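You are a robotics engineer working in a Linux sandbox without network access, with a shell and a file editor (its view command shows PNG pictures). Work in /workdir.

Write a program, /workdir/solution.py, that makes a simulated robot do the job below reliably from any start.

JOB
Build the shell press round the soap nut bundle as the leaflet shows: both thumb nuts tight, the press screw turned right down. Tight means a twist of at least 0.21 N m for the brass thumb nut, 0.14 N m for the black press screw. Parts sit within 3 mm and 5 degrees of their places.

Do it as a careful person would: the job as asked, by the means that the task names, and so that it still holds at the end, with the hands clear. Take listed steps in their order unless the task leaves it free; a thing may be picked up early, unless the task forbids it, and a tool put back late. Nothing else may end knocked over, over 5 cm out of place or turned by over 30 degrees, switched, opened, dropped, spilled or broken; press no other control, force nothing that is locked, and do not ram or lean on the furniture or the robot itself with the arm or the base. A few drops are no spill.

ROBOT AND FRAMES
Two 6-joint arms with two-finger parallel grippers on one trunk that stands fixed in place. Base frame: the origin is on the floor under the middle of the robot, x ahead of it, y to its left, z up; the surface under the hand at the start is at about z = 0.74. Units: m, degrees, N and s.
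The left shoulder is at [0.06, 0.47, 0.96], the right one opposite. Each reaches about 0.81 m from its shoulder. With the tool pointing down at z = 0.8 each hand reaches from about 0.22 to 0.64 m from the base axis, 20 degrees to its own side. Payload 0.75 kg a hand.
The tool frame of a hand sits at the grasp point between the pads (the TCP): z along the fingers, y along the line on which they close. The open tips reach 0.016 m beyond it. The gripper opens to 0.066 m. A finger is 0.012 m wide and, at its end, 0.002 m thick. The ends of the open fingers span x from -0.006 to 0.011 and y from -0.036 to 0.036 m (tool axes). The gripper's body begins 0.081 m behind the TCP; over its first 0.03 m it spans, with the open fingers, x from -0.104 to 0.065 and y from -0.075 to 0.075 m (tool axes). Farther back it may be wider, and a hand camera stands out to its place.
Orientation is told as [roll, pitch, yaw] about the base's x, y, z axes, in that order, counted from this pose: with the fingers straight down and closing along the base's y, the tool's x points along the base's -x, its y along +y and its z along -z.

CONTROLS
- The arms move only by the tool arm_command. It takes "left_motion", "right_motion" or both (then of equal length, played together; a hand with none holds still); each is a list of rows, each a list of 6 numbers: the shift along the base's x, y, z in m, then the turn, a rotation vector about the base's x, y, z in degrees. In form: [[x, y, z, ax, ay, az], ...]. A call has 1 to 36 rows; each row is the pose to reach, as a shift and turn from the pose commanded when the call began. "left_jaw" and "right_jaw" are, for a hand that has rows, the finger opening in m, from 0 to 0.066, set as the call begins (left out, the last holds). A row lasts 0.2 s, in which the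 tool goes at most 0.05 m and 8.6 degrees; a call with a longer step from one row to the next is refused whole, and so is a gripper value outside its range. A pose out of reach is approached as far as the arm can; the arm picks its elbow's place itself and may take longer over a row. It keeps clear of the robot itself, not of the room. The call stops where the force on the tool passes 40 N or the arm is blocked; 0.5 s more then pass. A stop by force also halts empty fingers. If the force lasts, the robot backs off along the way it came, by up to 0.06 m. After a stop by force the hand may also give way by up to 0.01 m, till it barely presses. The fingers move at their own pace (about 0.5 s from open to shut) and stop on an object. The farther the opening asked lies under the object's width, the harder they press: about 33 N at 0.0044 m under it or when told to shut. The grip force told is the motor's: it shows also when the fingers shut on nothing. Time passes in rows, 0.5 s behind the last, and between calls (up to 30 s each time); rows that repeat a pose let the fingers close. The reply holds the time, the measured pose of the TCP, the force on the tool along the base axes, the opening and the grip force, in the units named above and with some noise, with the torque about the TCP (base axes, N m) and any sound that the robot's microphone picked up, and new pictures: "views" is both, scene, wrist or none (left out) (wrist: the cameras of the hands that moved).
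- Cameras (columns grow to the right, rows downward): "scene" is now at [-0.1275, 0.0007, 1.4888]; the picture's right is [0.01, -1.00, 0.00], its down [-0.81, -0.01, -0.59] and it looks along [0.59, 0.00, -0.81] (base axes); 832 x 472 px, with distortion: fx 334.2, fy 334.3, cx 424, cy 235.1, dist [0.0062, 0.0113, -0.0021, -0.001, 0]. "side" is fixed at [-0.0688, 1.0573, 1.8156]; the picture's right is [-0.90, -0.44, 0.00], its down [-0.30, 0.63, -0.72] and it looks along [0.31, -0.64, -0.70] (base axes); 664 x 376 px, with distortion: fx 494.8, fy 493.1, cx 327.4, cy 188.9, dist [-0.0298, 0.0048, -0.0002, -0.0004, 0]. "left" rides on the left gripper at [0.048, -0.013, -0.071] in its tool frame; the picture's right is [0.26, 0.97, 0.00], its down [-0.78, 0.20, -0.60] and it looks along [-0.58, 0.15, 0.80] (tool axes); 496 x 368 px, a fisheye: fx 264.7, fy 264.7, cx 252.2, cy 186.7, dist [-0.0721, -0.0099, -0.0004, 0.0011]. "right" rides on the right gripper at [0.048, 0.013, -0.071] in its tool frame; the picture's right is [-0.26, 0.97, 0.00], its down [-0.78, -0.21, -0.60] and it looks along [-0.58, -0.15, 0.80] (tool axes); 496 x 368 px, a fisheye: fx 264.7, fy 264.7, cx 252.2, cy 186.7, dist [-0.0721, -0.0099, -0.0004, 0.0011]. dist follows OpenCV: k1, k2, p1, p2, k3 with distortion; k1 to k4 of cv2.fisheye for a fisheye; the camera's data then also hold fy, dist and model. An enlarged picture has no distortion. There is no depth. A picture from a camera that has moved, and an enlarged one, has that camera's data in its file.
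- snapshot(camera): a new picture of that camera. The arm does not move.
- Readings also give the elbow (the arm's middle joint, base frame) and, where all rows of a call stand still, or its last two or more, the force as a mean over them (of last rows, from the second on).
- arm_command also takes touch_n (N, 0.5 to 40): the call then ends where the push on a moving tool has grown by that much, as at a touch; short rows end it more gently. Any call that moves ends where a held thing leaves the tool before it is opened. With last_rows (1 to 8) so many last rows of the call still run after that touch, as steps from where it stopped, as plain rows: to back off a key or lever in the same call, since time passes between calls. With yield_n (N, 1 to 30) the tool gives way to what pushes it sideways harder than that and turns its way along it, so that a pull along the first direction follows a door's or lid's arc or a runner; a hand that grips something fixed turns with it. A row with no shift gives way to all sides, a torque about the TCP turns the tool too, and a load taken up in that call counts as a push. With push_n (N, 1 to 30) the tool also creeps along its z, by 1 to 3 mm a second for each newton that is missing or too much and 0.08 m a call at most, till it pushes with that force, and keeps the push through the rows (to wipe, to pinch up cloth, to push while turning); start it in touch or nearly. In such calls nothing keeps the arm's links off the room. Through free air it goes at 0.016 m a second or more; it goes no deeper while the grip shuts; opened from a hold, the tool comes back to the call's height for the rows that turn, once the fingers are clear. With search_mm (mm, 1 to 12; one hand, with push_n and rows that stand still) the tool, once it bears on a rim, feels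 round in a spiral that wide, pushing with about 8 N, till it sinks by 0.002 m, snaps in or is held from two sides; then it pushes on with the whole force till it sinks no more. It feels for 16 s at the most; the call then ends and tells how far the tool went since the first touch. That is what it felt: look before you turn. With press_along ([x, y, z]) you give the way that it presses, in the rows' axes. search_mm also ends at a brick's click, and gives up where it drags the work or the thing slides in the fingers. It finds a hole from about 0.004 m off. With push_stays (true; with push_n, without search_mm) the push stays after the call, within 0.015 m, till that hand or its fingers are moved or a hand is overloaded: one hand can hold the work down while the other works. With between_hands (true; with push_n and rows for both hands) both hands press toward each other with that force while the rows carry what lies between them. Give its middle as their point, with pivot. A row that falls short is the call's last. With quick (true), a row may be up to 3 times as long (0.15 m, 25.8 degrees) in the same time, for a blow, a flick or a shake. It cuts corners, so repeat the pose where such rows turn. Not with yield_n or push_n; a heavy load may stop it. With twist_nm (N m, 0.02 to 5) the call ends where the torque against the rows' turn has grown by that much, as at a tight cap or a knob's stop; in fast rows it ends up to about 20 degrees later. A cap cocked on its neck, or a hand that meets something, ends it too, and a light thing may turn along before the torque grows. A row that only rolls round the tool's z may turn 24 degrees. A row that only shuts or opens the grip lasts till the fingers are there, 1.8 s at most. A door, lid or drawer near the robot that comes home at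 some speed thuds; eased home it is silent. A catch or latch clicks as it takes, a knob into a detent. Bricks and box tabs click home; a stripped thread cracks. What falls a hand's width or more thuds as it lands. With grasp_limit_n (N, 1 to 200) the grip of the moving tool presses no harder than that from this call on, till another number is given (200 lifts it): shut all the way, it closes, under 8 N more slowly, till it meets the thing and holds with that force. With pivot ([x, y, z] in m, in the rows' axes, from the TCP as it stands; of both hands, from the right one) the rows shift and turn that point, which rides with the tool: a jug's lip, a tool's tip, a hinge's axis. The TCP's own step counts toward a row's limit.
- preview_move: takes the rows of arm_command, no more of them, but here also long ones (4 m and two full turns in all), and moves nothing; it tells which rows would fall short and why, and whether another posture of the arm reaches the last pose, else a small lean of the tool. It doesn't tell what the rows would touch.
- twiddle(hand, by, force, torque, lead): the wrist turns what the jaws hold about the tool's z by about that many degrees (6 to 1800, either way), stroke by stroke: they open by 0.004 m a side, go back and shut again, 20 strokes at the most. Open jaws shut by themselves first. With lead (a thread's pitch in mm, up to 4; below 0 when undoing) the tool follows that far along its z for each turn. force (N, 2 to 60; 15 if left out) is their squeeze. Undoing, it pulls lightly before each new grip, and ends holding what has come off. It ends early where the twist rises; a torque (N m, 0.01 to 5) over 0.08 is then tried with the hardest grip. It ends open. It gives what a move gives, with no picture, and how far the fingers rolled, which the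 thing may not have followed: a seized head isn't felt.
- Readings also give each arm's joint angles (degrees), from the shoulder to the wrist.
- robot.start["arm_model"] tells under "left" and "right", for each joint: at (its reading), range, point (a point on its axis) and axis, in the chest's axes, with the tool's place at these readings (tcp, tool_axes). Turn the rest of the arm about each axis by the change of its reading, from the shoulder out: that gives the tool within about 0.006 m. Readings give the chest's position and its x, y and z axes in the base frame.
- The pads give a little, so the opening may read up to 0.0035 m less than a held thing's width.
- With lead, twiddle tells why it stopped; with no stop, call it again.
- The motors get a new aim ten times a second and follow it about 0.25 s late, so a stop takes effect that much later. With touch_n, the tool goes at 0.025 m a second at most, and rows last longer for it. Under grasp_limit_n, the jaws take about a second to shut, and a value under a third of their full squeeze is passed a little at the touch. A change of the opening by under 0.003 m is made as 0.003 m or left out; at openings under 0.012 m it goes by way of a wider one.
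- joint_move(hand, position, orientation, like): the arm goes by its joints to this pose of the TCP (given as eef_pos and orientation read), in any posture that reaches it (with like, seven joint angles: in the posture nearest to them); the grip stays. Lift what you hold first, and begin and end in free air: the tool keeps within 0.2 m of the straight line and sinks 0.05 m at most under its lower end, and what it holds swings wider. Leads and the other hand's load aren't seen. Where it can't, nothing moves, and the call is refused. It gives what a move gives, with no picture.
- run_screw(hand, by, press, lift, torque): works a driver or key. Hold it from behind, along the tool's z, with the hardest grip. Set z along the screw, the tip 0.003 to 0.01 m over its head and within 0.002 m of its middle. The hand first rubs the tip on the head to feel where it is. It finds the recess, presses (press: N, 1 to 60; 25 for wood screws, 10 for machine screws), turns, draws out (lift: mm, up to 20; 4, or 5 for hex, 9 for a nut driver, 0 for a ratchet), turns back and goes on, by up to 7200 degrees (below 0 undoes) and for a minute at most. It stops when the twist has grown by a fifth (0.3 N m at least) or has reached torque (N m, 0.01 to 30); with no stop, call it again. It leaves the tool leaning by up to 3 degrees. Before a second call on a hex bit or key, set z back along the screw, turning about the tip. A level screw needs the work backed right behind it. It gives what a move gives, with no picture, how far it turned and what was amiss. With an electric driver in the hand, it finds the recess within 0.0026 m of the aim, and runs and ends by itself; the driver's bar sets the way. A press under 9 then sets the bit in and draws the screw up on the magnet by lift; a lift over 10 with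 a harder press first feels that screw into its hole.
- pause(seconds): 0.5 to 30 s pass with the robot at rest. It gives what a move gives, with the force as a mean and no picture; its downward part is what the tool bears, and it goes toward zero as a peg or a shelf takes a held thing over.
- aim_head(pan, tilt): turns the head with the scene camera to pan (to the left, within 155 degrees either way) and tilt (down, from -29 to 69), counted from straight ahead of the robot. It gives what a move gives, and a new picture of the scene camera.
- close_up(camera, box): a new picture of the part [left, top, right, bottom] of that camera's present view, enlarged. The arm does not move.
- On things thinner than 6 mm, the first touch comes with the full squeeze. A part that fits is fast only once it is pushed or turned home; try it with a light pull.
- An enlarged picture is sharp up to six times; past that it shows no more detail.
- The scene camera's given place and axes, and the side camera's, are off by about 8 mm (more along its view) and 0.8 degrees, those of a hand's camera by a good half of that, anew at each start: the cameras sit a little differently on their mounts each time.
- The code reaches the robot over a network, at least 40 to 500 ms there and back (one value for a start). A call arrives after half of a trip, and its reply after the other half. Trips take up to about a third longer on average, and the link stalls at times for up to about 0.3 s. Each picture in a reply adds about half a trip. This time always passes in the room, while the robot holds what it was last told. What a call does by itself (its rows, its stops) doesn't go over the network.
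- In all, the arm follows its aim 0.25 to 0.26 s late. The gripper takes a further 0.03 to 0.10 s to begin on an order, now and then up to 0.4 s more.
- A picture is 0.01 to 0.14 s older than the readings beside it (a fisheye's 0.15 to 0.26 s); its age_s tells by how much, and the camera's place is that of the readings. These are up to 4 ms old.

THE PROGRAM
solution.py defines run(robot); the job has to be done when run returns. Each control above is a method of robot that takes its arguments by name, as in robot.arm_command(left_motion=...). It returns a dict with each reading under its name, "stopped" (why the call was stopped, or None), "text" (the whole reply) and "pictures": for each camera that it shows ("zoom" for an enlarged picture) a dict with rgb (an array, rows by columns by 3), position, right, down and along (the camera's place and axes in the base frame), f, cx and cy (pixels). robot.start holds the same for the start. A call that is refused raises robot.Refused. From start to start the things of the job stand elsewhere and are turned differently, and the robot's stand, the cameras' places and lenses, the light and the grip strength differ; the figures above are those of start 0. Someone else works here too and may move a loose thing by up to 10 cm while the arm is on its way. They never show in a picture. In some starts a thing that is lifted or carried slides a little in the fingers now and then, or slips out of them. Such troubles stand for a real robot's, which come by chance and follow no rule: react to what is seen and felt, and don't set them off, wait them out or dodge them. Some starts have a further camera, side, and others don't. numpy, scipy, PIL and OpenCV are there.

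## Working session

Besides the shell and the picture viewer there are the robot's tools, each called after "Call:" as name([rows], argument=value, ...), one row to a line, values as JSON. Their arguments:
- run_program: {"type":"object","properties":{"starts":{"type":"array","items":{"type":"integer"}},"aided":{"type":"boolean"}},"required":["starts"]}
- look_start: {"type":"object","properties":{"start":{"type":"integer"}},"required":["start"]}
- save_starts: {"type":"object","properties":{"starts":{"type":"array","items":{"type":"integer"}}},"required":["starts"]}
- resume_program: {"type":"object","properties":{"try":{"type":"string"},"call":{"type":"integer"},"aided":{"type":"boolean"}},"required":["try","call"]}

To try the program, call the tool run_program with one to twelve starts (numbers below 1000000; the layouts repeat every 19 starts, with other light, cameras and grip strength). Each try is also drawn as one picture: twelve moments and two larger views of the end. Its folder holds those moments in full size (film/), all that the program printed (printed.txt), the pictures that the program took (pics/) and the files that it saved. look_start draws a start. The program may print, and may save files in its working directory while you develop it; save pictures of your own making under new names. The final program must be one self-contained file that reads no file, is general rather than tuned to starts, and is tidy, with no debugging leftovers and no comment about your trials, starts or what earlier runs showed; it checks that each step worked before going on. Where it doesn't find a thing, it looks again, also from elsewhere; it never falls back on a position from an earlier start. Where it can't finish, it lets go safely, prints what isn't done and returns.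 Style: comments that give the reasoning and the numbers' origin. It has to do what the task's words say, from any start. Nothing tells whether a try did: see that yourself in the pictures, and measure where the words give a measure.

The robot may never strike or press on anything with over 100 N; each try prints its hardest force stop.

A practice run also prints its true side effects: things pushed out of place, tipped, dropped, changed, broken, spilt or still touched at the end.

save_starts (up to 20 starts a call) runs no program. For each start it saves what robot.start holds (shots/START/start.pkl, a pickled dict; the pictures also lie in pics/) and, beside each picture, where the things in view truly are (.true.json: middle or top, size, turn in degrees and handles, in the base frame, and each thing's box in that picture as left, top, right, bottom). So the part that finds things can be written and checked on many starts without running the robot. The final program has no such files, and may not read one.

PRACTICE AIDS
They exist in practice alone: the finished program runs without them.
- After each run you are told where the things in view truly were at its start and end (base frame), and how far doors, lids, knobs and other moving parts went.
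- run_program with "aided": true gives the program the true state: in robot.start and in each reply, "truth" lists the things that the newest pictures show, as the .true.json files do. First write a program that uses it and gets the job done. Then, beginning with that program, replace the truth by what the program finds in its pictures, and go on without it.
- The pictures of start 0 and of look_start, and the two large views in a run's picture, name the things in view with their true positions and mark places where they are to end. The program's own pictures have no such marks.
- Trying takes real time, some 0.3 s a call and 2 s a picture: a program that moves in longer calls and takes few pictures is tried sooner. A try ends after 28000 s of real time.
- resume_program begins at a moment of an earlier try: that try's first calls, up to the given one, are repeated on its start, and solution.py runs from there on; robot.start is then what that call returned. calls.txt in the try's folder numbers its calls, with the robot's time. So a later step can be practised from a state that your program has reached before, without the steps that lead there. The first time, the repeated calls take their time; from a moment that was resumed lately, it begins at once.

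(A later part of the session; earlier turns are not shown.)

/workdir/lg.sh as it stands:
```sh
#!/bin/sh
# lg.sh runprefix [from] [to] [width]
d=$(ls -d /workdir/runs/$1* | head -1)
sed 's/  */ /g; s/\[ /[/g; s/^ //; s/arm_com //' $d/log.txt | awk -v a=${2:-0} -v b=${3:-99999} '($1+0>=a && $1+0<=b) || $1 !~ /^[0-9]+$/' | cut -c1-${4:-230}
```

Call:
resume_program(try="021_start0", call=265, aided=true)

```text
start 0: the program ran to its end; ended at 675 s after 59 calls; force stops 0; side effects: press nut2 is still touched; picture: runs/025_start0/film.png
truly, at the start (base frame, m): red press frame middle [0.507, -0.031, 0.823], turned -78.0 degrees; drip cup middle [0.596, 0.12, 0.77], turned -92.0 degrees; black sieve plate middle [0.599, 0.269, 0.756], turned 139.0 degrees; press basket middle [0.506, 0.124, 0.772], turned -92.0 degrees; brown soap nut bundle middle [0.525, 0.282, 0.76], turned 97.0 degrees; wooden ram middle [0.499, 0.196, 0.763], turned 120.0 degrees; red press bridge middle [0.44, -0.286, 0.761], turned 76.0 degrees; brass thumb nut middle [0.544, -0.175, 0.755], turned -169.0 degrees; brass thumb nut middle [0.517, -0.289, 0.755], turned 112.0 degrees; black press screw middle [0.591, -0.23, 0.773], turned -92.0 degrees; teal t-shirt middle [0.511, 0.543, 0.772], its own corners (two of the hem, then the upper outer ends) [[0.515, 0.464, 0.741], [0.507, 0.536, 0.741], [0.609, 0.592, 0.741], [0.434, 0.488, 0.741]], the middle of its top edge [0.534, 0.627, 0.745], 20% lying open; teal parts board middle [0.519, -0.027, 0.755], turned -92.0 degrees
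truly, at the end (base frame, m): red press frame middle [0.29, -0.019, 0.815], turned -90.0 degrees; drip cup middle [0.29, -0.019, 0.778], turned -104.0 degrees; black sieve plate middle [0.29, -0.02, 0.802], turned 98.0 degrees; press basket middle [0.29, -0.02, 0.828], turned -113.0 degrees; wooden ram middle [0.289, -0.02, 0.849], turned 80.0 degrees; red press bridge middle [0.289, -0.019, 0.876], turned 90.0 degrees; brass thumb nut middle [0.543, -0.175, 0.755], turned -169.0 degrees; brass thumb nut middle [0.29, 0.047, 0.888], turned 127.0 degrees; black press screw middle [0.59, -0.23, 0.773], turned -92.0 degrees; teal parts board middle [0.519, -0.027, 0.755], turned -92.0 degrees; teal t-shirt middle [0.511, 0.543, 0.772], its own corners (two of the hem, then the upper outer ends) [[0.515, 0.464, 0.741], [0.507, 0.536, 0.741], [0.609, 0.592, 0.741], [0.434, 0.488, 0.741]], the middle of its top edge [0.534, 0.627, 0.745], 20% lying open
fitted 6 real 293 s
```

```bash
cd /workdir; ./lg.sh 025 218 330 230 | sed 's/ nut\[[^]]*\]//'
```

```text
266 538 r [288.6 37.6 910.4] o26.6 F[4 8 5] w[0 92 3] 
267 539 joint_m r [288.4 37. 910.5] o26.6 F[0 -1 9] w[0 92 3] 
268 541 r [288.2 37.5 909.9] o26.6 F[-2 -2 7] w[0 92 160] tw0.04 g34 lag0.3 
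269 541 0 [([0.29, 0.047, 0.895], -4.0, [0.888, 0.902])]
270 547 r [287.7 35.8 900.3] o40.6 F[1 3 1] w[0 92 -160] 
271 548 r [288.2 35.4 899.8] o40.6 F[2 2 -1] w[0 92 -160] 
272 550 r [288.8 35. 899.9] o40.6 F[5 11 0] w[0 91 -160] 
273 552 r [289.1 36. 905.1] o40.6 F[3 8 -1] w[0 92 -160] 
274 554 r [288.9 37.8 908.5] o40.6 F[4 10 1] w[0 92 -159] 
274 554 settled [0.9 -0.2 2. ] rot [-0.2 -0. -0.1]
275 557 r [287.9 37.3 906.4] o27.4 F[1 1 -1] w[0 91 -159] tw0.01 g10 lag-0.2 
276 560 r [288.3 37.5 909.9] o27.4 F[5 9 2] w[0 91 160] tw0.04 g10 lag0.3 
277 560 1 [([0.29, 0.047, 0.894], 47.0, [0.887, 0.901])]
278 566 r [287.1 37.3 909.4] o40.3 F[4 10 1] w[0 91 -159] 
279 568 r [287. 36.3 909.8] o27.2 F[1 2 0] w[0 91 -160] tw-0.02 g10 lag-0.1 
280 572 r [288. 36.1 912. ] o27.4 F[-1 -3 -1] w[0 91 159] tw0.02 g10 lag0.7 
281 572 2 [([0.29, 0.047, 0.893], 92.0, [0.886, 0.9])]
282 577 r [286.7 37. 909.4] o40.3 F[5 9 0] w[0 91 -160] 
283 579 r [286.5 36.9 907.6] o40.3 F[5 10 1] w[0 90 -160] 
284 580 r [287.8 36.4 909. ] o40.3 F[2 4 1] w[0 90 -160] 
284 580 settled [-0.7 0.1 -0.5] rot [-0. -0.3 0. ]
285 584 r [287. 36.3 909.2] o27.4 F[2 5 6] w[0 91 -160] tw-0.02 g10 lag-0.1 
286 588 r [288.1 36.7 908.2] o27.4 F[-2 -4 0] w[0 91 160] tw0.06 g10 lag0.5 
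287 588 3 [([0.29, 0.047, 0.892], 137.0, [0.885, 0.899])]
288 594 r [288.7 36.5 907.5] o40.3 F[1 4 2] w[0 91 -159] 
289 596 r [287.4 36.8 905.7] o27.2 F[0 2 2] w[0 91 -160] tw-0.03 g10 lag-0.3 
290 601 r [288.3 36.1 904.6] o27.4 F[3 9 5] w[0 91 160] tw0.04 g10 lag0.4 
291 601 4 [([0.29, 0.047, 0.891], 178.0, [0.884, 0.898])]
292 606 r [288.6 36.6 908.1] o40.3 F[2 4 0] w[0 91 -160] 
293 609 r [287.4 36.7 904.9] o27.4 F[1 2 -1] w[0 91 -160] tw-0.02 g10 lag-0.3 
294 613 r [288.1 36.9 905.4] o27.4 F[3 6 4] w[0 91 160] tw0.03 g10 lag0.3 
295 613 5 [([0.29, 0.047, 0.89], -136.0, [0.883, 0.897])]
296 619 r [288.4 37.1 907. ] o40.3 F[3 5 1] w[0 91 -160] 
297 621 r [288. 37.2 906.5] o26.9 F[-1 -3 0] w[0 91 -160] tw-0.00 g10 lag-0.2 
298 626 r [288. 37. 905.8] o26.9 F[1 5 0] w[0 91 160] tw0.02 g9 lag0.5 
299 626 6 [([0.29, 0.047, 0.888], -94.0, [0.881, 0.895])]
300 632 r [288.4 36.7 909.4] o40.0 F[-4 -7 -1] w[0 91 -160] 
301 633 r [287.8 37.1 901. ] o40.0 F[-4 -8 -1] w[0 91 -160] 
302 636 r [287.8 37.8 904.7] o40.0 F[2 7 1] w[0 90 -160] 
302 636 settled [0.1 -1.1 -0.2] rot [0.1 0.3 -0. ]
303 638 r [287.9 36.9 904.8] o27.4 F[0 2 0] w[0 90 -160] tw0.05 g10 lag0.0 
304 642 r [285.1 35.8 904.9] o27.2 F[-1 -2 4] w[0 91 32] tw-0.18 g9 lag128.3 stopped in row 9 (right hand): the torque grew by the amount asked; the commanded pose is now the measured one
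304 642 TEXT {'twist_nm': 0.1} stopped in row 9 (right hand): the torque grew by the amount asked; the commanded pose is now the measured one
305 642 7 [([0.29, 0.047, 0.888], 132.0, [0.881, 0.895])]
306 644 r [285.3 35.9 904.8] o26.9 F[-1 -3 0] w[0 91 33] tw0.04 g10 lag1.8 
307 647 r [285.3 36. 904.8] o26.9 F[-2 -2 0] w[0 91 36] tw0.09 g10 lag1.9 
308 649 r [285.3 36.3 904.7] o26.9 F[0 0 2] w[0 91 38] tw0.11 g10 lag2.4 
309 651 r [284.9 36.3 904.6] o26.9 F[-4 -7 -1] w[0 91 41] tw0.14 g10 lag2.5 
310 651 slip [([0.29, 0.047, 0.888], 132.0, [0.881, 0.895])]
311 653 r [284.9 36.3 904.7] o26.9 F[-5 -10 0] w[0 91 40] 
312 656 r [286. 38.3 908.2] o40.0 F[-5 -9 -1] w[1 92 -20] 
313 657 r [290.1 39.2 904.1] o40.0 F[1 0 2] w[2 91 -22] 
314 659 r [289.8 36.9 901.6] o40.0 F[5 10 0] w[1 91 -21] 
314 659 settled [-0.1 -1.3 1.9] rot [0. 0.8 0.7]
315 661 r [288.5 37.4 901.7] o26.9 F[4 8 0] w[1 91 -21] tw-0.00 g32 lag0.5 
316 663 r [288.5 37.4 901.7] o26.9 F[3 6 0] w[1 91 -21] tw0.25 g33 lag2.1 
317 664 r [288.4 37.4 901.7] o26.9 F[2 4 0] w[1 91 -19] tw0.21 g33 lag2.4 
318 666 r [288.4 37.4 901.8] o26.9 F[3 5 0] w[1 91 -17] tw0.28 g33 lag2.4 
319 668 r [288.5 37.7 901.7] o26.9 F[4 11 2] w[1 90 -15] tw0.26 g32 lag2.3 
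320 669 r [288.4 37.6 901.7] o26.9 F[0 1 0] w[0 90 -13] tw0.25 g33 lag2.1 
321 671 r [288.4 37.8 901.7] o26.9 F[4 8 0] w[0 90 -11] tw0.34 g33 lag2.5 
322 673 r [288.4 37.7 901.7] o26.6 F[-1 0 0] w[0 90 -9] tw0.26 g33 lag2.3 
323 674 r [288.3 37.5 901.8] o26.6 F[1 3 0] w[0 90 -8] tw0.27 g34 lag2.9 
324 674 end [([0.29, 0.047, 0.888], 127.0, [0.881, 0.895])]
```

```bash
cd /workdir && ls && wc -l src/*.py
```

```text
__pycache__
build.sh
dev.sh
devlib.py
exp
lg.sh
mont.py
pics
rl.py
runs
shots
solution.py
src
start0
tmp
  184 src/arm.py
  260 src/cell.py
  241 src/find.py
  211 src/fit.py
  336 src/geom.py
  364 src/job.py
  135 src/kin.py
  101 src/parts.py
 1832 total
```

```bash
cd /workdir && cat src/job.py
```

```text
# ----------------------------------------------------------------------------
# Seeing
# ----------------------------------------------------------------------------

class Eyes:
    """Keeps the cell's picture of the world true, with the head camera and the hands' cameras."""

    def __init__(self, motion, cell):
        self.motion, self.cell = motion, cell
        self.head = self.head_pose = None

    def close_up(self, camera, box):
        return self.motion.call('close_up', camera=camera, box=[int(v) for v in box])['pictures']['zoom']

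    def calibrate(self, arm):
        """Finds where the camera sits on the hand, from the outline of the fingers."""
        views = [(Picture(self.close_up(arm.name, (120, 70, 390, 290))), arm.camera)]
        fit = Fit(views, arm.fingers, {arm.camera: freedom(5, 0.45)}, []).search().refine(4)
        if fit.support()[0] < 0.5:
            fit.undo()
            raise Setback('the %s camera does not show its fingers' % arm.name)

    def survey(self):
        """Looks over the table with the head camera; both hands must be out of its way."""
        cell, first = self.cell, self.head_pose is None
        if first:
            self.head = self.motion.call('aim_head', pan=0, tilt=54)['pictures']['scene']
            self.motion.call('pause', seconds=0.5)
        # Four overlapping close-ups cover the work area at 2.7 times the camera's own resolution.
        middles = [np.array([self.head['cx'], self.head['cy']]) + self.head['f'] * np.array(at)
                   for at in itertools.product((-0.3, 0.3), (-0.14, 0.19))]
        half = self.head['f'] * np.array([0.31, 0.176])
        survey = Survey(mosaic([self.close_up('scene', (*(m - half), *(m + half))) for m in middles]))
        if first:
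            if not survey.find_board(cell.board):
                raise Setback('the parts board is not in sight')
        else:
            survey.camera.pose = self.head_pose
            survey.find_board_again(cell.board)
        self.head_pose = survey.camera.pose
        scenery = cell.standing()
        if not first and fit_part(survey.view_of(cell.frame), cell.frame, scenery, cell.board, 6, 2, 4) > 0.6:
            survey.strike_out(cell.frame)
        elif survey.find([cell.frame], cell.board, [cell.board]):
            raise Setback('the frame is not in sight')
        for part in cell.parts:
            if part.found and not part.fitted:
                part.hang_on(None)
                part.found = fit_part(survey.view_of(part), part, scenery, cell.board, 3, 6, 10) > 0.75
            if part.found:
                survey.strike_out(part)
        wanted = [part for part in cell.parts if not part.found]
        missing = survey.find(wanted, cell.board, cell.standing())
        for part in wanted:
            part.found = part not in missing

    def look(self, arm, focus=None):
        """Finds where the hand truly is among the things in view, and what it holds or is about to take."""
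        cell = self.cell
        picture = Picture(self.motion.call('snapshot', camera=arm.name)['pictures'][arm.name])
        views = [(picture, arm.camera)]
        landmarks, doubt = cell.standing(), arm.error.doubt(arm.read)
        Fit(views, landmarks, {arm.hand: doubt}, cell.scenery()).search().refine()
        subject = focus or arm.held
        if subject:
            middle = apply(inv(arm.camera.pose), subject.middle)
            half = np.clip(1.2 * subject.shape.radius / np.linalg.norm(middle) * picture.focal[0], 60, 130)
            centre = np.clip(picture.project(middle), half, picture.size - half)
            views.append((Picture(self.close_up(arm.name, (*(centre - half), *(centre + half)))), arm.camera))
        if arm.held:
            self.find_in_hand(arm, views)
        if focus and self.find_focus(focus, views) < 0.6:
            raise Setback('the %s is not where it was' % focus.name)
        # At last everything at once, as the head camera left each thing a millimetre or so off.
        free = {arm.hand: doubt}
        for body in landmarks[1:]:
            if body.parent is None:
                free[body] = freedom((1, 1, 0.3), (0, 0, 0 if body.shape.round else 0.7))
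            elif body.shape.round:
                free[body] = freedom((0.4, 0.4, 0.3))
        fit = Fit(views, landmarks, free, cell.scenery())
        fit.covariance *= 0.3 ** 2
        if fit.refine().support()[0] < 0.45:
            fit.undo()
            raise Setback('the %s camera does not show what it should' % arm.name)
        arm.error.learn(arm.read, arm.hand.pose, doubt @ fit.posterior[:6, :6] @ doubt.T)
        return views

    def find_focus(self, body, views):
        if body.parent is None:
            return fit_part(views[-1:], body, self.cell.scenery(), self.cell.board, 4, 2 if body.name == 'frame' else 8, 6)
        spin = {'bridge': 1, 'screw': 20}.get(body.name, 0)
        free = freedom((1.5, 1.5, 2), (3, 3, spin), body.pose[:3, :3], body.middle - body.position)
        return Fit(views[-1:], [body], {body: free}, self.cell.scenery()).search().refine().support()[0]

    def find_in_hand(self, arm, views):
        """A part mostly sits as it was taken, but it may have slid along the pads or swung between them."""
        part, pad = arm.held, apply(arm.hand.pose, PAD)
        offers, before = [], part.local
        for loose in (1, 3):
            part.local = before
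            free = freedom((1.2 * loose, 0.7, 1.2 * loose), (1.5, 2.5 * loose, 1.5), arm.hand.pose[:3, :3], pad - part.position)
            fit = Fit(views[-1:], [part], {part: free}, self.cell.scenery()).search().refine()
            offers.append((fit.support()[0] - 0.02 * loose, part.local))
            if offers[-1][0] > 0.8:
                break
        support, part.local = max(offers, key=lambda offer: offer[0])
        if support < 0.45:
            raise Setback('the %s does not show in the hand' % part.name)


# ----------------------------------------------------------------------------
# The job
# ----------------------------------------------------------------------------

class Job:
    """The steps of the leaflet."""

    def __init__(self, robot):
        self.motion = Motion(robot)
        self.arms = self.motion.arms
        self.cell = Cell(self.arms)
        self.eyes = Eyes(self.motion, self.cell)

    # Moving about

    def rest_pose(self, arm):
        return pose((0.25, -0.5 * arm.side, 1.05), DOWN)

    def park(self, arms):
        for arm in arms:
            if np.linalg.norm(arm.hand.position - self.rest_pose(arm)[:3, 3]) > 0.05:
                self.travel(arm, self.rest_pose(arm))

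    def travel(self, arm, T, opening=None):
        path = self.cell.route(arm, T, max(arm.opening, opening or 0))
        self.motion.follow({arm: path}, speed=0.7 if arm.held else 1.0, jaws=opening, hold=2)
        self.check_hold(arm)

    def check_hold(self, arm):
        part = arm.held
        if part and not -7 * MM < arm.opening - part.width < 5 * MM:
            self.let_go_of(arm).found = False
            raise Setback('the %s is not in the %s hand' % (part.name, arm.name))

    def let_go_of(self, arm):
        part, arm.held = arm.held, None
        part.hang_on(None)
        return part

    def settle(self, arm, T, within, point=PAD, tries=5):
        """Brings a point of the hand to its place at T; within is the miss allowed along each tool axis in mm."""
        self.motion.move(arm, T, speed=0.3, hold=1)
        for number in range(tries):
            miss = (apply(arm.hand.pose, point) - apply(T, point)) @ T[:3, :3] / MM
            if np.linalg.norm(miss / within) < 1 + 0.15 * number:
                break
            self.motion.peck(arm, T, -T[:3, 2] * 5 * MM)

    def prepare(self):
        for arm in self.arms:
            self.motion.anchor(arm)
        self.motion.follow({arm: [arm.joints_for(self.rest_pose(arm))] for arm in self.arms}, jaws=45 * MM, hold=3)
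        for arm in self.arms:
            self.eyes.calibrate(arm)
        self.eyes.survey()

    # Step 1: the frame

    def frame_in_place(self):
        frame = self.cell.frame
        miss = difference(self.cell.station(math.copysign(1, frame.pose[1, 0])), frame.pose)
        on_board = inside_board(self.cell.board, apply(frame.pose, frame.shape.skin)).max() > -2 * MM
        return np.linalg.norm(miss[:2]) < 18 * MM and abs(miss[5]) < 15 * DEG and not on_board

    def bring_frame(self):
        for _ in range(5):
            if self.frame_in_place():
                return
            ways, goal = self.cell.plan_drag()
            self.take_posts(ways)
            self.drag(ways, goal)
            self.park(self.arms)
            self.eyes.survey()
        raise Setback('the frame does not come to where the arms can work on it')

    def take_posts(self, ways):
        frame = self.cell.frame
        for arm, way in ways.items():
            self.travel(arm, post_grip(frame.pose, arm, *way) @ pose((0, 0, -90 * MM)), 40 * MM)
            self.eyes.look(arm)
            self.motion.move(arm, post_grip(frame.pose, arm, *way) @ pose((0, 0, -40 * MM)), speed=0.5, hold=2)
            self.eyes.look(arm, frame)
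            self.settle(arm, post_grip(frame.pose, arm, *way), (3, 2, 3))
        self.motion.jaws(ways, 0.0)
        if not self.on_posts(ways):
            raise Setback('a hand missed its post')

    @staticmethod
    def on_posts(arms):
        return all(11 * MM < arm.opening < 17 * MM for arm in arms)

    def drag(self, ways, goal):
        """Slides the frame towards the goal. The soft arms trail their command, so they are led by an imagined
        frame that is moved on by what the real one still lacks."""
        frame, arms = self.cell.frame, list(ways)
        start = frame.pose
        led = start.copy()
        offsets = {arm: arm.hand.position - post_grip(start, arm, *way)[:3, 3] for arm, way in ways.items()}

        def twists():
            return np.array([heading(frame.pose[:3, :3].T @ arm.hand.axis) for arm in arms])

        first = twists()
        for _ in range(20 if len(arms) == 2 else 3):
            lack = difference(goal, frame.pose) * (1, 1, 0, 0, 0, len(arms) == 2)
            lead, far = difference(led, frame.pose), np.linalg.norm(lack[:2])
            if far < 5 * MM and abs(lack[5]) < 5 * DEG or np.linalg.norm(lead[:2]) > 35 * MM:
                break
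            share = min(0.8, 30 * MM / far)
            turn = np.clip(lack[5] * min(0.8, 1.5 * share), *(np.array([-18, 18]) * DEG - lead[5]))
            led = nudged(led, np.r_[lack[:2] * share, -lead[2], 0, 0, turn])
            if not self.cell.can_drag(led, ways):
                break
            self.motion.follow({arm: arm.straight(shifted(post_grip(led, arm, *way), offsets[arm]))
                                for arm, way in ways.items()}, speed=0.3, touching=True)
            posts = {way[0]: arm.hand.position - 3 * MM * arm.hand.axis - offsets[arm] for arm, way in ways.items()}
            axes = about_z(heading(posts[1] - posts[-1])) if len(arms) == 2 else start[:3, :3]
            middle = np.mean([at - post * POST * axes[:, 0] for post, at in posts.items()], axis=0)
            frame.pose = pose((*middle[:2], surface(self.cell.board, middle)), axes)
            # A post that turns between the pads rolls towards the tips, by 5 mm in 40 degrees.
            if not self.on_posts(arms) or np.abs(wrap(twists() - first)).max() > 40 * DEG:
                break
        self.motion.relax(arms)
        self.motion.jaws(arms, 40 * MM)
        self.motion.follow({arm: arm.straight(arm.hand.pose @ pose((0, 0, -70 * MM))) for arm in arms}, speed=0.5)

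    # Steps 2 to 9: the parts

    def pick(self, arm, part, lean, T):
        def grip():
            place = part.like(part.pose, planned)
            return place @ grasp

        self.park([other for other in self.arms if other is not arm])
        grasp = part.grasp(0, lean)
        planned = T @ inv(grasp)
        # How far back the fingertips are clear of the part.
        clear = PAD[2] + 9 * MM - apply(inv(grasp), part.shape.skin[np.abs(part.shape.skin[:, 0]) < 35 * MM])[:, 2].min() - 10 * MM
        self.travel(arm, grip() @ pose((0, 0, -clear - 40 * MM)), part.opening)
        self.eyes.look(arm, part)
        self.motion.move(arm, grip() @ pose((0, 0, -clear - 4 * MM)), speed=0.4, hold=2)
        self.eyes.look(arm, part)
        spare = (part.opening - part.width) / 2 / MM
        self.settle(arm, grip() @ pose((0, 0, -clear)), (3, spare / 3, 4))
        self.settle(arm, grip(), (1.6, 2, 1.5) if part.lean else (0.9, 1, 1.5))
        self.motion.jaws([arm], 0.0)
        part.hang_on(arm.hand)
        arm.held, part.fitted = part, False
        self.check_hold(arm)
        self.motion.move(arm, arm.linkage.drawn_in(shifted(arm.hand.pose, UP * 35 * MM), 0.985), speed=0.3, hold=1)
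        self.check_hold(arm)

    def hand_for(self, arm, place, planned):
        """The hand's pose, turned as planned, that brings the held part to the place."""
        part = arm.held
        return part.like(place, planned @ part.local) @ inv(part.local)

    def set_down(self, arm, place, planned):
        part = arm.held
        self.travel(arm, shifted(self.hand_for(arm, place, planned), UP * 25 * MM))
        self.eyes.look(arm)
        self.settle(arm, shifted(self.hand_for(arm, place, planned), UP * 6 * MM), (3, 3, 3))
        self.motion.move(arm, shifted(self.hand_for(arm, place, planned), -UP * 3 * MM), speed=0.1, touching=True, hold=1)
        self.release(arm)
        self.eyes.look(arm, part)

    def release(self, arm):
        self.check_hold(arm)
        self.motion.relax([arm])
        part = self.let_go_of(arm)
        self.motion.jaws([arm], min(part.width + 14 * MM, Arm.OPEN))
        self.back_off(arm, part)

    def back_off(self, arm, part):
        T = arm.hand.pose @ pose((0, 0, part.grip - part.top - 25 * MM))
        self.motion.move(arm, arm.linkage.drawn_in(T, 0.985), speed=0.25, hold=2)

    def height(self, part):
        return (inv(self.cell.frame.pose @ part.seat) @ part.pose)[2, 3]

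    def insert(self, arm, planned):
        """Brings the held part over its seat and into its mate, trying again where it lands on the rim."""
        cell, part = self.cell, arm.held

        def at(height, aside=(0, 0)):
            seat = cell.frame.pose @ part.seat
            return self.hand_for(arm, shifted(seat, np.r_[aside, height]), planned)

        self.travel(arm, at(part.entry + 14 * MM))
        self.eyes.look(arm)
        final = cell.release_place(part)[2, 3] - (cell.frame.pose @ part.seat)[2, 3]
        for number in range(10):
            aside = np.zeros(2) if number < 3 else 1.1 * MM * np.array([math.cos(2.4 * number), math.sin(2.4 * number)])
            self.settle(arm, at(part.entry + 4 * MM, aside), (0.9, 0.9, 2.5), part.local[:3, 3], tries=3)
            if number % 3 == 0:
                self.eyes.look(arm)
                self.settle(arm, at(part.entry + 3 * MM, aside), (0.9, 0.9, 2.5), part.local[:3, 3], tries=3)
            self.motion.move(arm, at(max(part.entry - 8 * MM, final - 4 * MM), aside), speed=0.1, touching=True, hold=1)
            self.check_hold(arm)
            if self.height(part) < max(part.entry - 3 * MM, final + 1 * MM):
                if part.entry - final > 7 * MM:
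                    self.motion.move(arm, at(final - (0 if part.name == 'bundle' else 3 * MM)), speed=0.15, touching=True, hold=1)
                if self.height(part) < final + 3 * MM:
                    return
        raise Setback('the %s does not go into its place' % part.name)

    def check_seated(self, arm, part):
        part.hang_on(self.cell.frame)
        if part.name == 'bundle':
            part.local = part.seat
        self.eyes.look(arm, part)
        off = inv(part.seat) @ part.local
        if np.linalg.norm(off[:3, 3]) > 2.5 * MM or angle_between(off[:3, 2], UP) > 4 * DEG:
            raise Setback('the %s does not sit right' % part.name)
        part.fitted = True

    def screw_on(self, arm):
        part = arm.held
        lead, torque = (1.25, 0.3) if part.name == 'nut' else (1.75, 0.2)
        for _ in range(5):
            reply = self.motion.call('twiddle', hand=arm.name, by=1080, torque=torque, lead=lead)
            if reply['stopped'] or self.height(part) < 1 * MM:
                break
        self.let_go_of(arm)
        arm.take_stock()
        self.back_off(arm, part)

    def fit(self, part):
        if not part.found:
            raise Setback('the %s is not in sight' % part.name)
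        for _ in range(3):
            arm, lean, T, place, planned = self.cell.plan(part)
            self.pick(arm, part, lean, T)
            if place is not None:
                self.set_down(arm, place, planned)
                continue
            self.insert(arm, planned)
            self.release(arm) if part.lean else self.screw_on(arm)
            return self.check_seated(arm, part)
        raise Setback('the %s does not come to hand' % part.name)

    def run(self):
        self.prepare()
        self.bring_frame()
        for part in self.cell.parts:
            self.fit(part)
        self.park(self.arms)


def run(robot):
    Job(robot).run()
```

```bash
cd /workdir && cat src/arm.py
```

```text
class Arm:
    """One arm with its gripper and camera. Poses are true ones, in the head camera's world, unless called read."""

    OPEN = 66 * MM

    def __init__(self, name, start):
        self.name, self.side = name, 1 if name == 'right' else -1
        self.linkage = Linkage(start['arm_model'][name], pose(start['chest position'], np.transpose(start['chest axes'])))
        self.error = ReadingError(self.linkage)
        self.hand = Body('hand', palm_shape(self.side))
        self.fingers = [Body('finger', finger_shape(side), parent=self.hand) for side in (1, -1)]
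        self.forearm = Shape().tube(0, 35, 0, self.linkage.fore / MM)
        self.held = None
        self.update(start)
        self.command = self.read     # the pose that the robot has been told to hold
        self.expected = self.joints  # where that command leaves the joints on average, if the hand is free
        self.slack = np.zeros(6)     # how far the command lies beyond that, within the friction bands
        self.camera = Body('camera', place=inv(self.read) @ Picture(start['pictures'][name]).told, parent=self.hand)

    def update(self, reply):
        turn = Rotation.from_euler('xyz', reply[self.name + '_orientation'], degrees=True).as_matrix()
        self.read = pose(reply[self.name + '_eef_pos'], turn @ DOWN)
        self.hand.pose = self.error.true(self.read)
        self.angles = reply[self.name + '_joint angles']
        self.opening = reply[self.name + '_opening']
        self.twist = -np.dot(reply[self.name + '_wrist_torque'], self.read[:3, 2])  # against a clockwise turn
        for finger, side in zip(self.fingers, (1, -1)):
            finger.local = pose((0, side * self.opening / 2, 0))

    @property
    def joints(self):
        return self.linkage.angles(self.read)

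    def take_stock(self):
        """After a move that the robot has ended, the command is where the hand is."""
        self.command, self.expected, self.slack = self.read, self.joints, np.zeros(6)

    def joints_for(self, T):
        return self.linkage.angles(self.error.read(T))

    def strain(self, T):
        """How awkward a pose is for the arm; infinite if it is out of reach."""
        if self.linkage.stretch(T) > 1.02:
            return math.inf
        read = nudged(T, difference(T, self.error.true(T)))
        stretch = self.linkage.stretch(read)
        roll, bend, spin = np.abs(self.linkage.angles(read)[3:]) / DEG
        # Near the straight arm and the straight wrist, small moves take large turns of the joints.
        if stretch > 0.982 or roll > 70 or spin > 160 or not 7 < bend < 115:
            return math.inf
        return ((max(stretch - 0.92, 0) / 0.05) ** 2 + (roll / 45) ** 2 + (spin / 160) ** 2
                + (max(25 - bend, 0) / 12) ** 2)

    def stand_ins(self, T, opening, load=None):
        """Copies of hand, fingers, forearm and load (a shape and its place in the hand) for the hand at T."""
        _, axes, points = self.linkage.chain(self.linkage.angles(T))
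        bodies = [Body('hand', self.hand.shape, T), Body('forearm', self.forearm, pose(points[2], swing(UP, axes[3])))]
        bodies += [Body('finger', finger.shape, T @ pose((0, side * opening / 2, 0)))
                   for finger, side in zip(self.fingers, (1, -1))]
        return bodies + ([Body('load', load[0], T @ load[1])] if load else [])

    def straight(self, T, start=None):
        """Joint angles along a straight line to T."""
        first = self.linkage.forward(self.expected) if start is None else self.error.read(start)
        change = difference(self.error.read(T), first)
        count = 1 + int(np.linalg.norm(change[:3]) / 0.02)
        return [self.linkage.angles(nudged(first, change * (k + 1) / count)) for k in range(count)]

    def commands(self, path, speed):
        """The poses to command, row by row, to take the joints through path, and the slack that they leave.

        A joint only moves once its command is beyond its friction band, so each joint is commanded that
        much ahead in the way that it goes. The rows start and end gently.
        """
        path = np.array([self.expected] + list(path))
        poses = [self.linkage.forward(q) for q in path]
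        # At full speed a row is 36 mm or 7 degrees, which leaves room for the play within the robot's limits.
        steps = [max(np.linalg.norm(d[:3]) / 0.036, np.linalg.norm(d[3:]) / (7 * DEG), np.abs(turn).max() / (15 * DEG))
                 for d, turn in zip(map(difference, poses[1:], poses), np.diff(path, axis=0))]
        way = np.r_[0, np.cumsum(steps)] / speed + 1e-9 * np.arange(len(path))
        count = math.ceil(way[-1] + min(2, 2 * way[-1]))
        pace = np.minimum(np.minimum(np.arange(count) + 1, count - np.arange(count)), 3)
        reached, slack = path[0], self.slack
        poses = [self.linkage.forward(reached + slack)]
        for s in np.cumsum(pace) / pace.sum() * way[-1]:
            q = np.array([np.interp(s, way, angle) for angle in path.T])
            play = self.linkage.play(q)
            reached, slack = q, np.clip(slack + 5 * (q - reached), -play, play)
            last, change = poses[-1], difference(self.linkage.forward(reached + slack), poses[-1])
            pieces = math.ceil(max(np.linalg.norm(change[:3]) / 0.049, np.linalg.norm(change[3:]) / (8.4 * DEG), 0.1))
            poses += [nudged(last, change * (k + 1) / pieces) for k in range(pieces)]
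        return poses, slack


class Motion:
    """Sends the arms' moves and keeps their readings up to date."""

    def __init__(self, robot):
        self.robot = robot
        self.arms = [Arm(name, robot.start) for name in ('left', 'right')]

    def call(self, control, **arguments):
        reply = getattr(self.robot, control)(**arguments)
        if 'left_eef_pos' in reply:
            for arm in self.arms:
                arm.update(reply)
        return reply

    def rows(self, rows, jaws=None, **options):
        """One call of arm_command; rows are changes of each arm's command. Returns why it ended early, if it did."""
        for arm, changes in rows.items():
            options[arm.name + '_motion'] = np.round(np.array(changes) / np.repeat([1, DEG], 3), 6).tolist()
            if jaws is not None:
                options[arm.name + '_jaw'] = float(np.clip(jaws, 0, Arm.OPEN))
        reply = self.call('arm_command', **options)
        trouble = reply['stopped'] or next((key for key in reply if 'out of reach' in key), None)
        for arm, changes in rows.items():
            arm.command = nudged(arm.command, changes[-1])
            if trouble:
                arm.take_stock()
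        return trouble

    def send(self, poses, jaws=None, hold=0, **options):
        """Commands each arm's poses. The first stands for its present command, from which it differs by the sag."""
        count = max(len(p) for p in poses.values()) + hold
        for arm, p in poses.items():
            sag = difference(arm.command, p[0])
            poses[arm] = [nudged(T, sag) for T in p + p[-1:] * (count - len(p))]
        # Rows count from their call's start, and twenty of them stay under half a turn.
        for first in range(1, count, 20):
            rows = {arm: [difference(T, arm.command) for T in p[first:first + 20]] for arm, p in poses.items()}
            trouble = self.rows(rows, jaws if first == 1 else None, **options)
            if trouble:
                raise Setback('a move ended early: %s' % trouble)

    def anchor(self, arm):
        """Commands the hand's present pose outright, so that the command is known whatever went before."""
        told = arm.read
        orientation = Rotation.from_matrix(told[:3, :3] @ DOWN).as_euler('xyz', degrees=True)
        self.call('joint_move', hand=arm.name, position=told[:3, 3].tolist(), orientation=orientation.tolist(), like=arm.angles)
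        arm.take_stock()
        arm.command = told

    def follow(self, paths, speed=1.0, touching=False, **options):
        """Takes arms along paths of joint angles. touching: something may hold the hand back."""
        plans = {arm: arm.commands(path, speed) for arm, path in paths.items()}
        before = {arm: arm.read for arm in paths}
        self.send({arm: plan[0] for arm, plan in plans.items()}, **options)
        for arm, path in paths.items():
            # Each stop scatters by about 0.6 mm, so after a short move only half of the miss is put right.
            travelled = np.linalg.norm(difference(arm.read, before[arm]) * np.repeat([1, 0.2], 3))
            trust = 0 if touching else min(0.45 + travelled / 0.15, 0.85)
            arm.expected, arm.slack = path[-1] + trust * (arm.joints - path[-1]), plans[arm][1]

    def move(self, arm, T, **options):
        self.follow({arm: arm.straight(T)}, **options)

    def peck(self, arm, T, back, **options):
        """Comes at T afresh from so far back, so that the joints always stop on the same side of their play."""
        start = shifted(T, back)
        self.follow({arm: arm.straight(start) + arm.straight(T, start)}, speed=0.15, hold=1, **options)

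    def jaws(self, arms, opening, **options):
        self.send({arm: [arm.read] for arm in arms}, jaws=opening, hold=3, **options)

    def roll(self, arm, angle, step, wait=0, **options):
        """Turns the hand by its last joint alone, by at most step a row, after so many rows at rest.
        Returns why the turn ended early, if it did."""
        turns = np.r_[[0] * wait, np.linspace(0, angle, 1 + math.ceil(abs(angle) / step))[1:]][:36]
        arm.expected = arm.expected + np.eye(6)[5] * turns[-1]
        return self.rows({arm: np.outer(turns, np.r_[0, 0, 0, arm.command[:3, 2]])}, **options)

    def relax(self, arms):
        """Takes the command back to where the hand is, so that it neither pushes nor springs away when let go."""
        poses, before = {}, {arm: arm.joints for arm in arms}
        for arm, now in before.items():
            command = arm.expected + arm.slack
            count = 2 + int(np.abs(command - now).max() / DEG)
            poses[arm] = [arm.linkage.forward(q) for q in np.linspace(command, now, count)]
        self.send(poses, hold=1)
        for arm, now in before.items():
            arm.expected, arm.slack = now, np.zeros(6)
```

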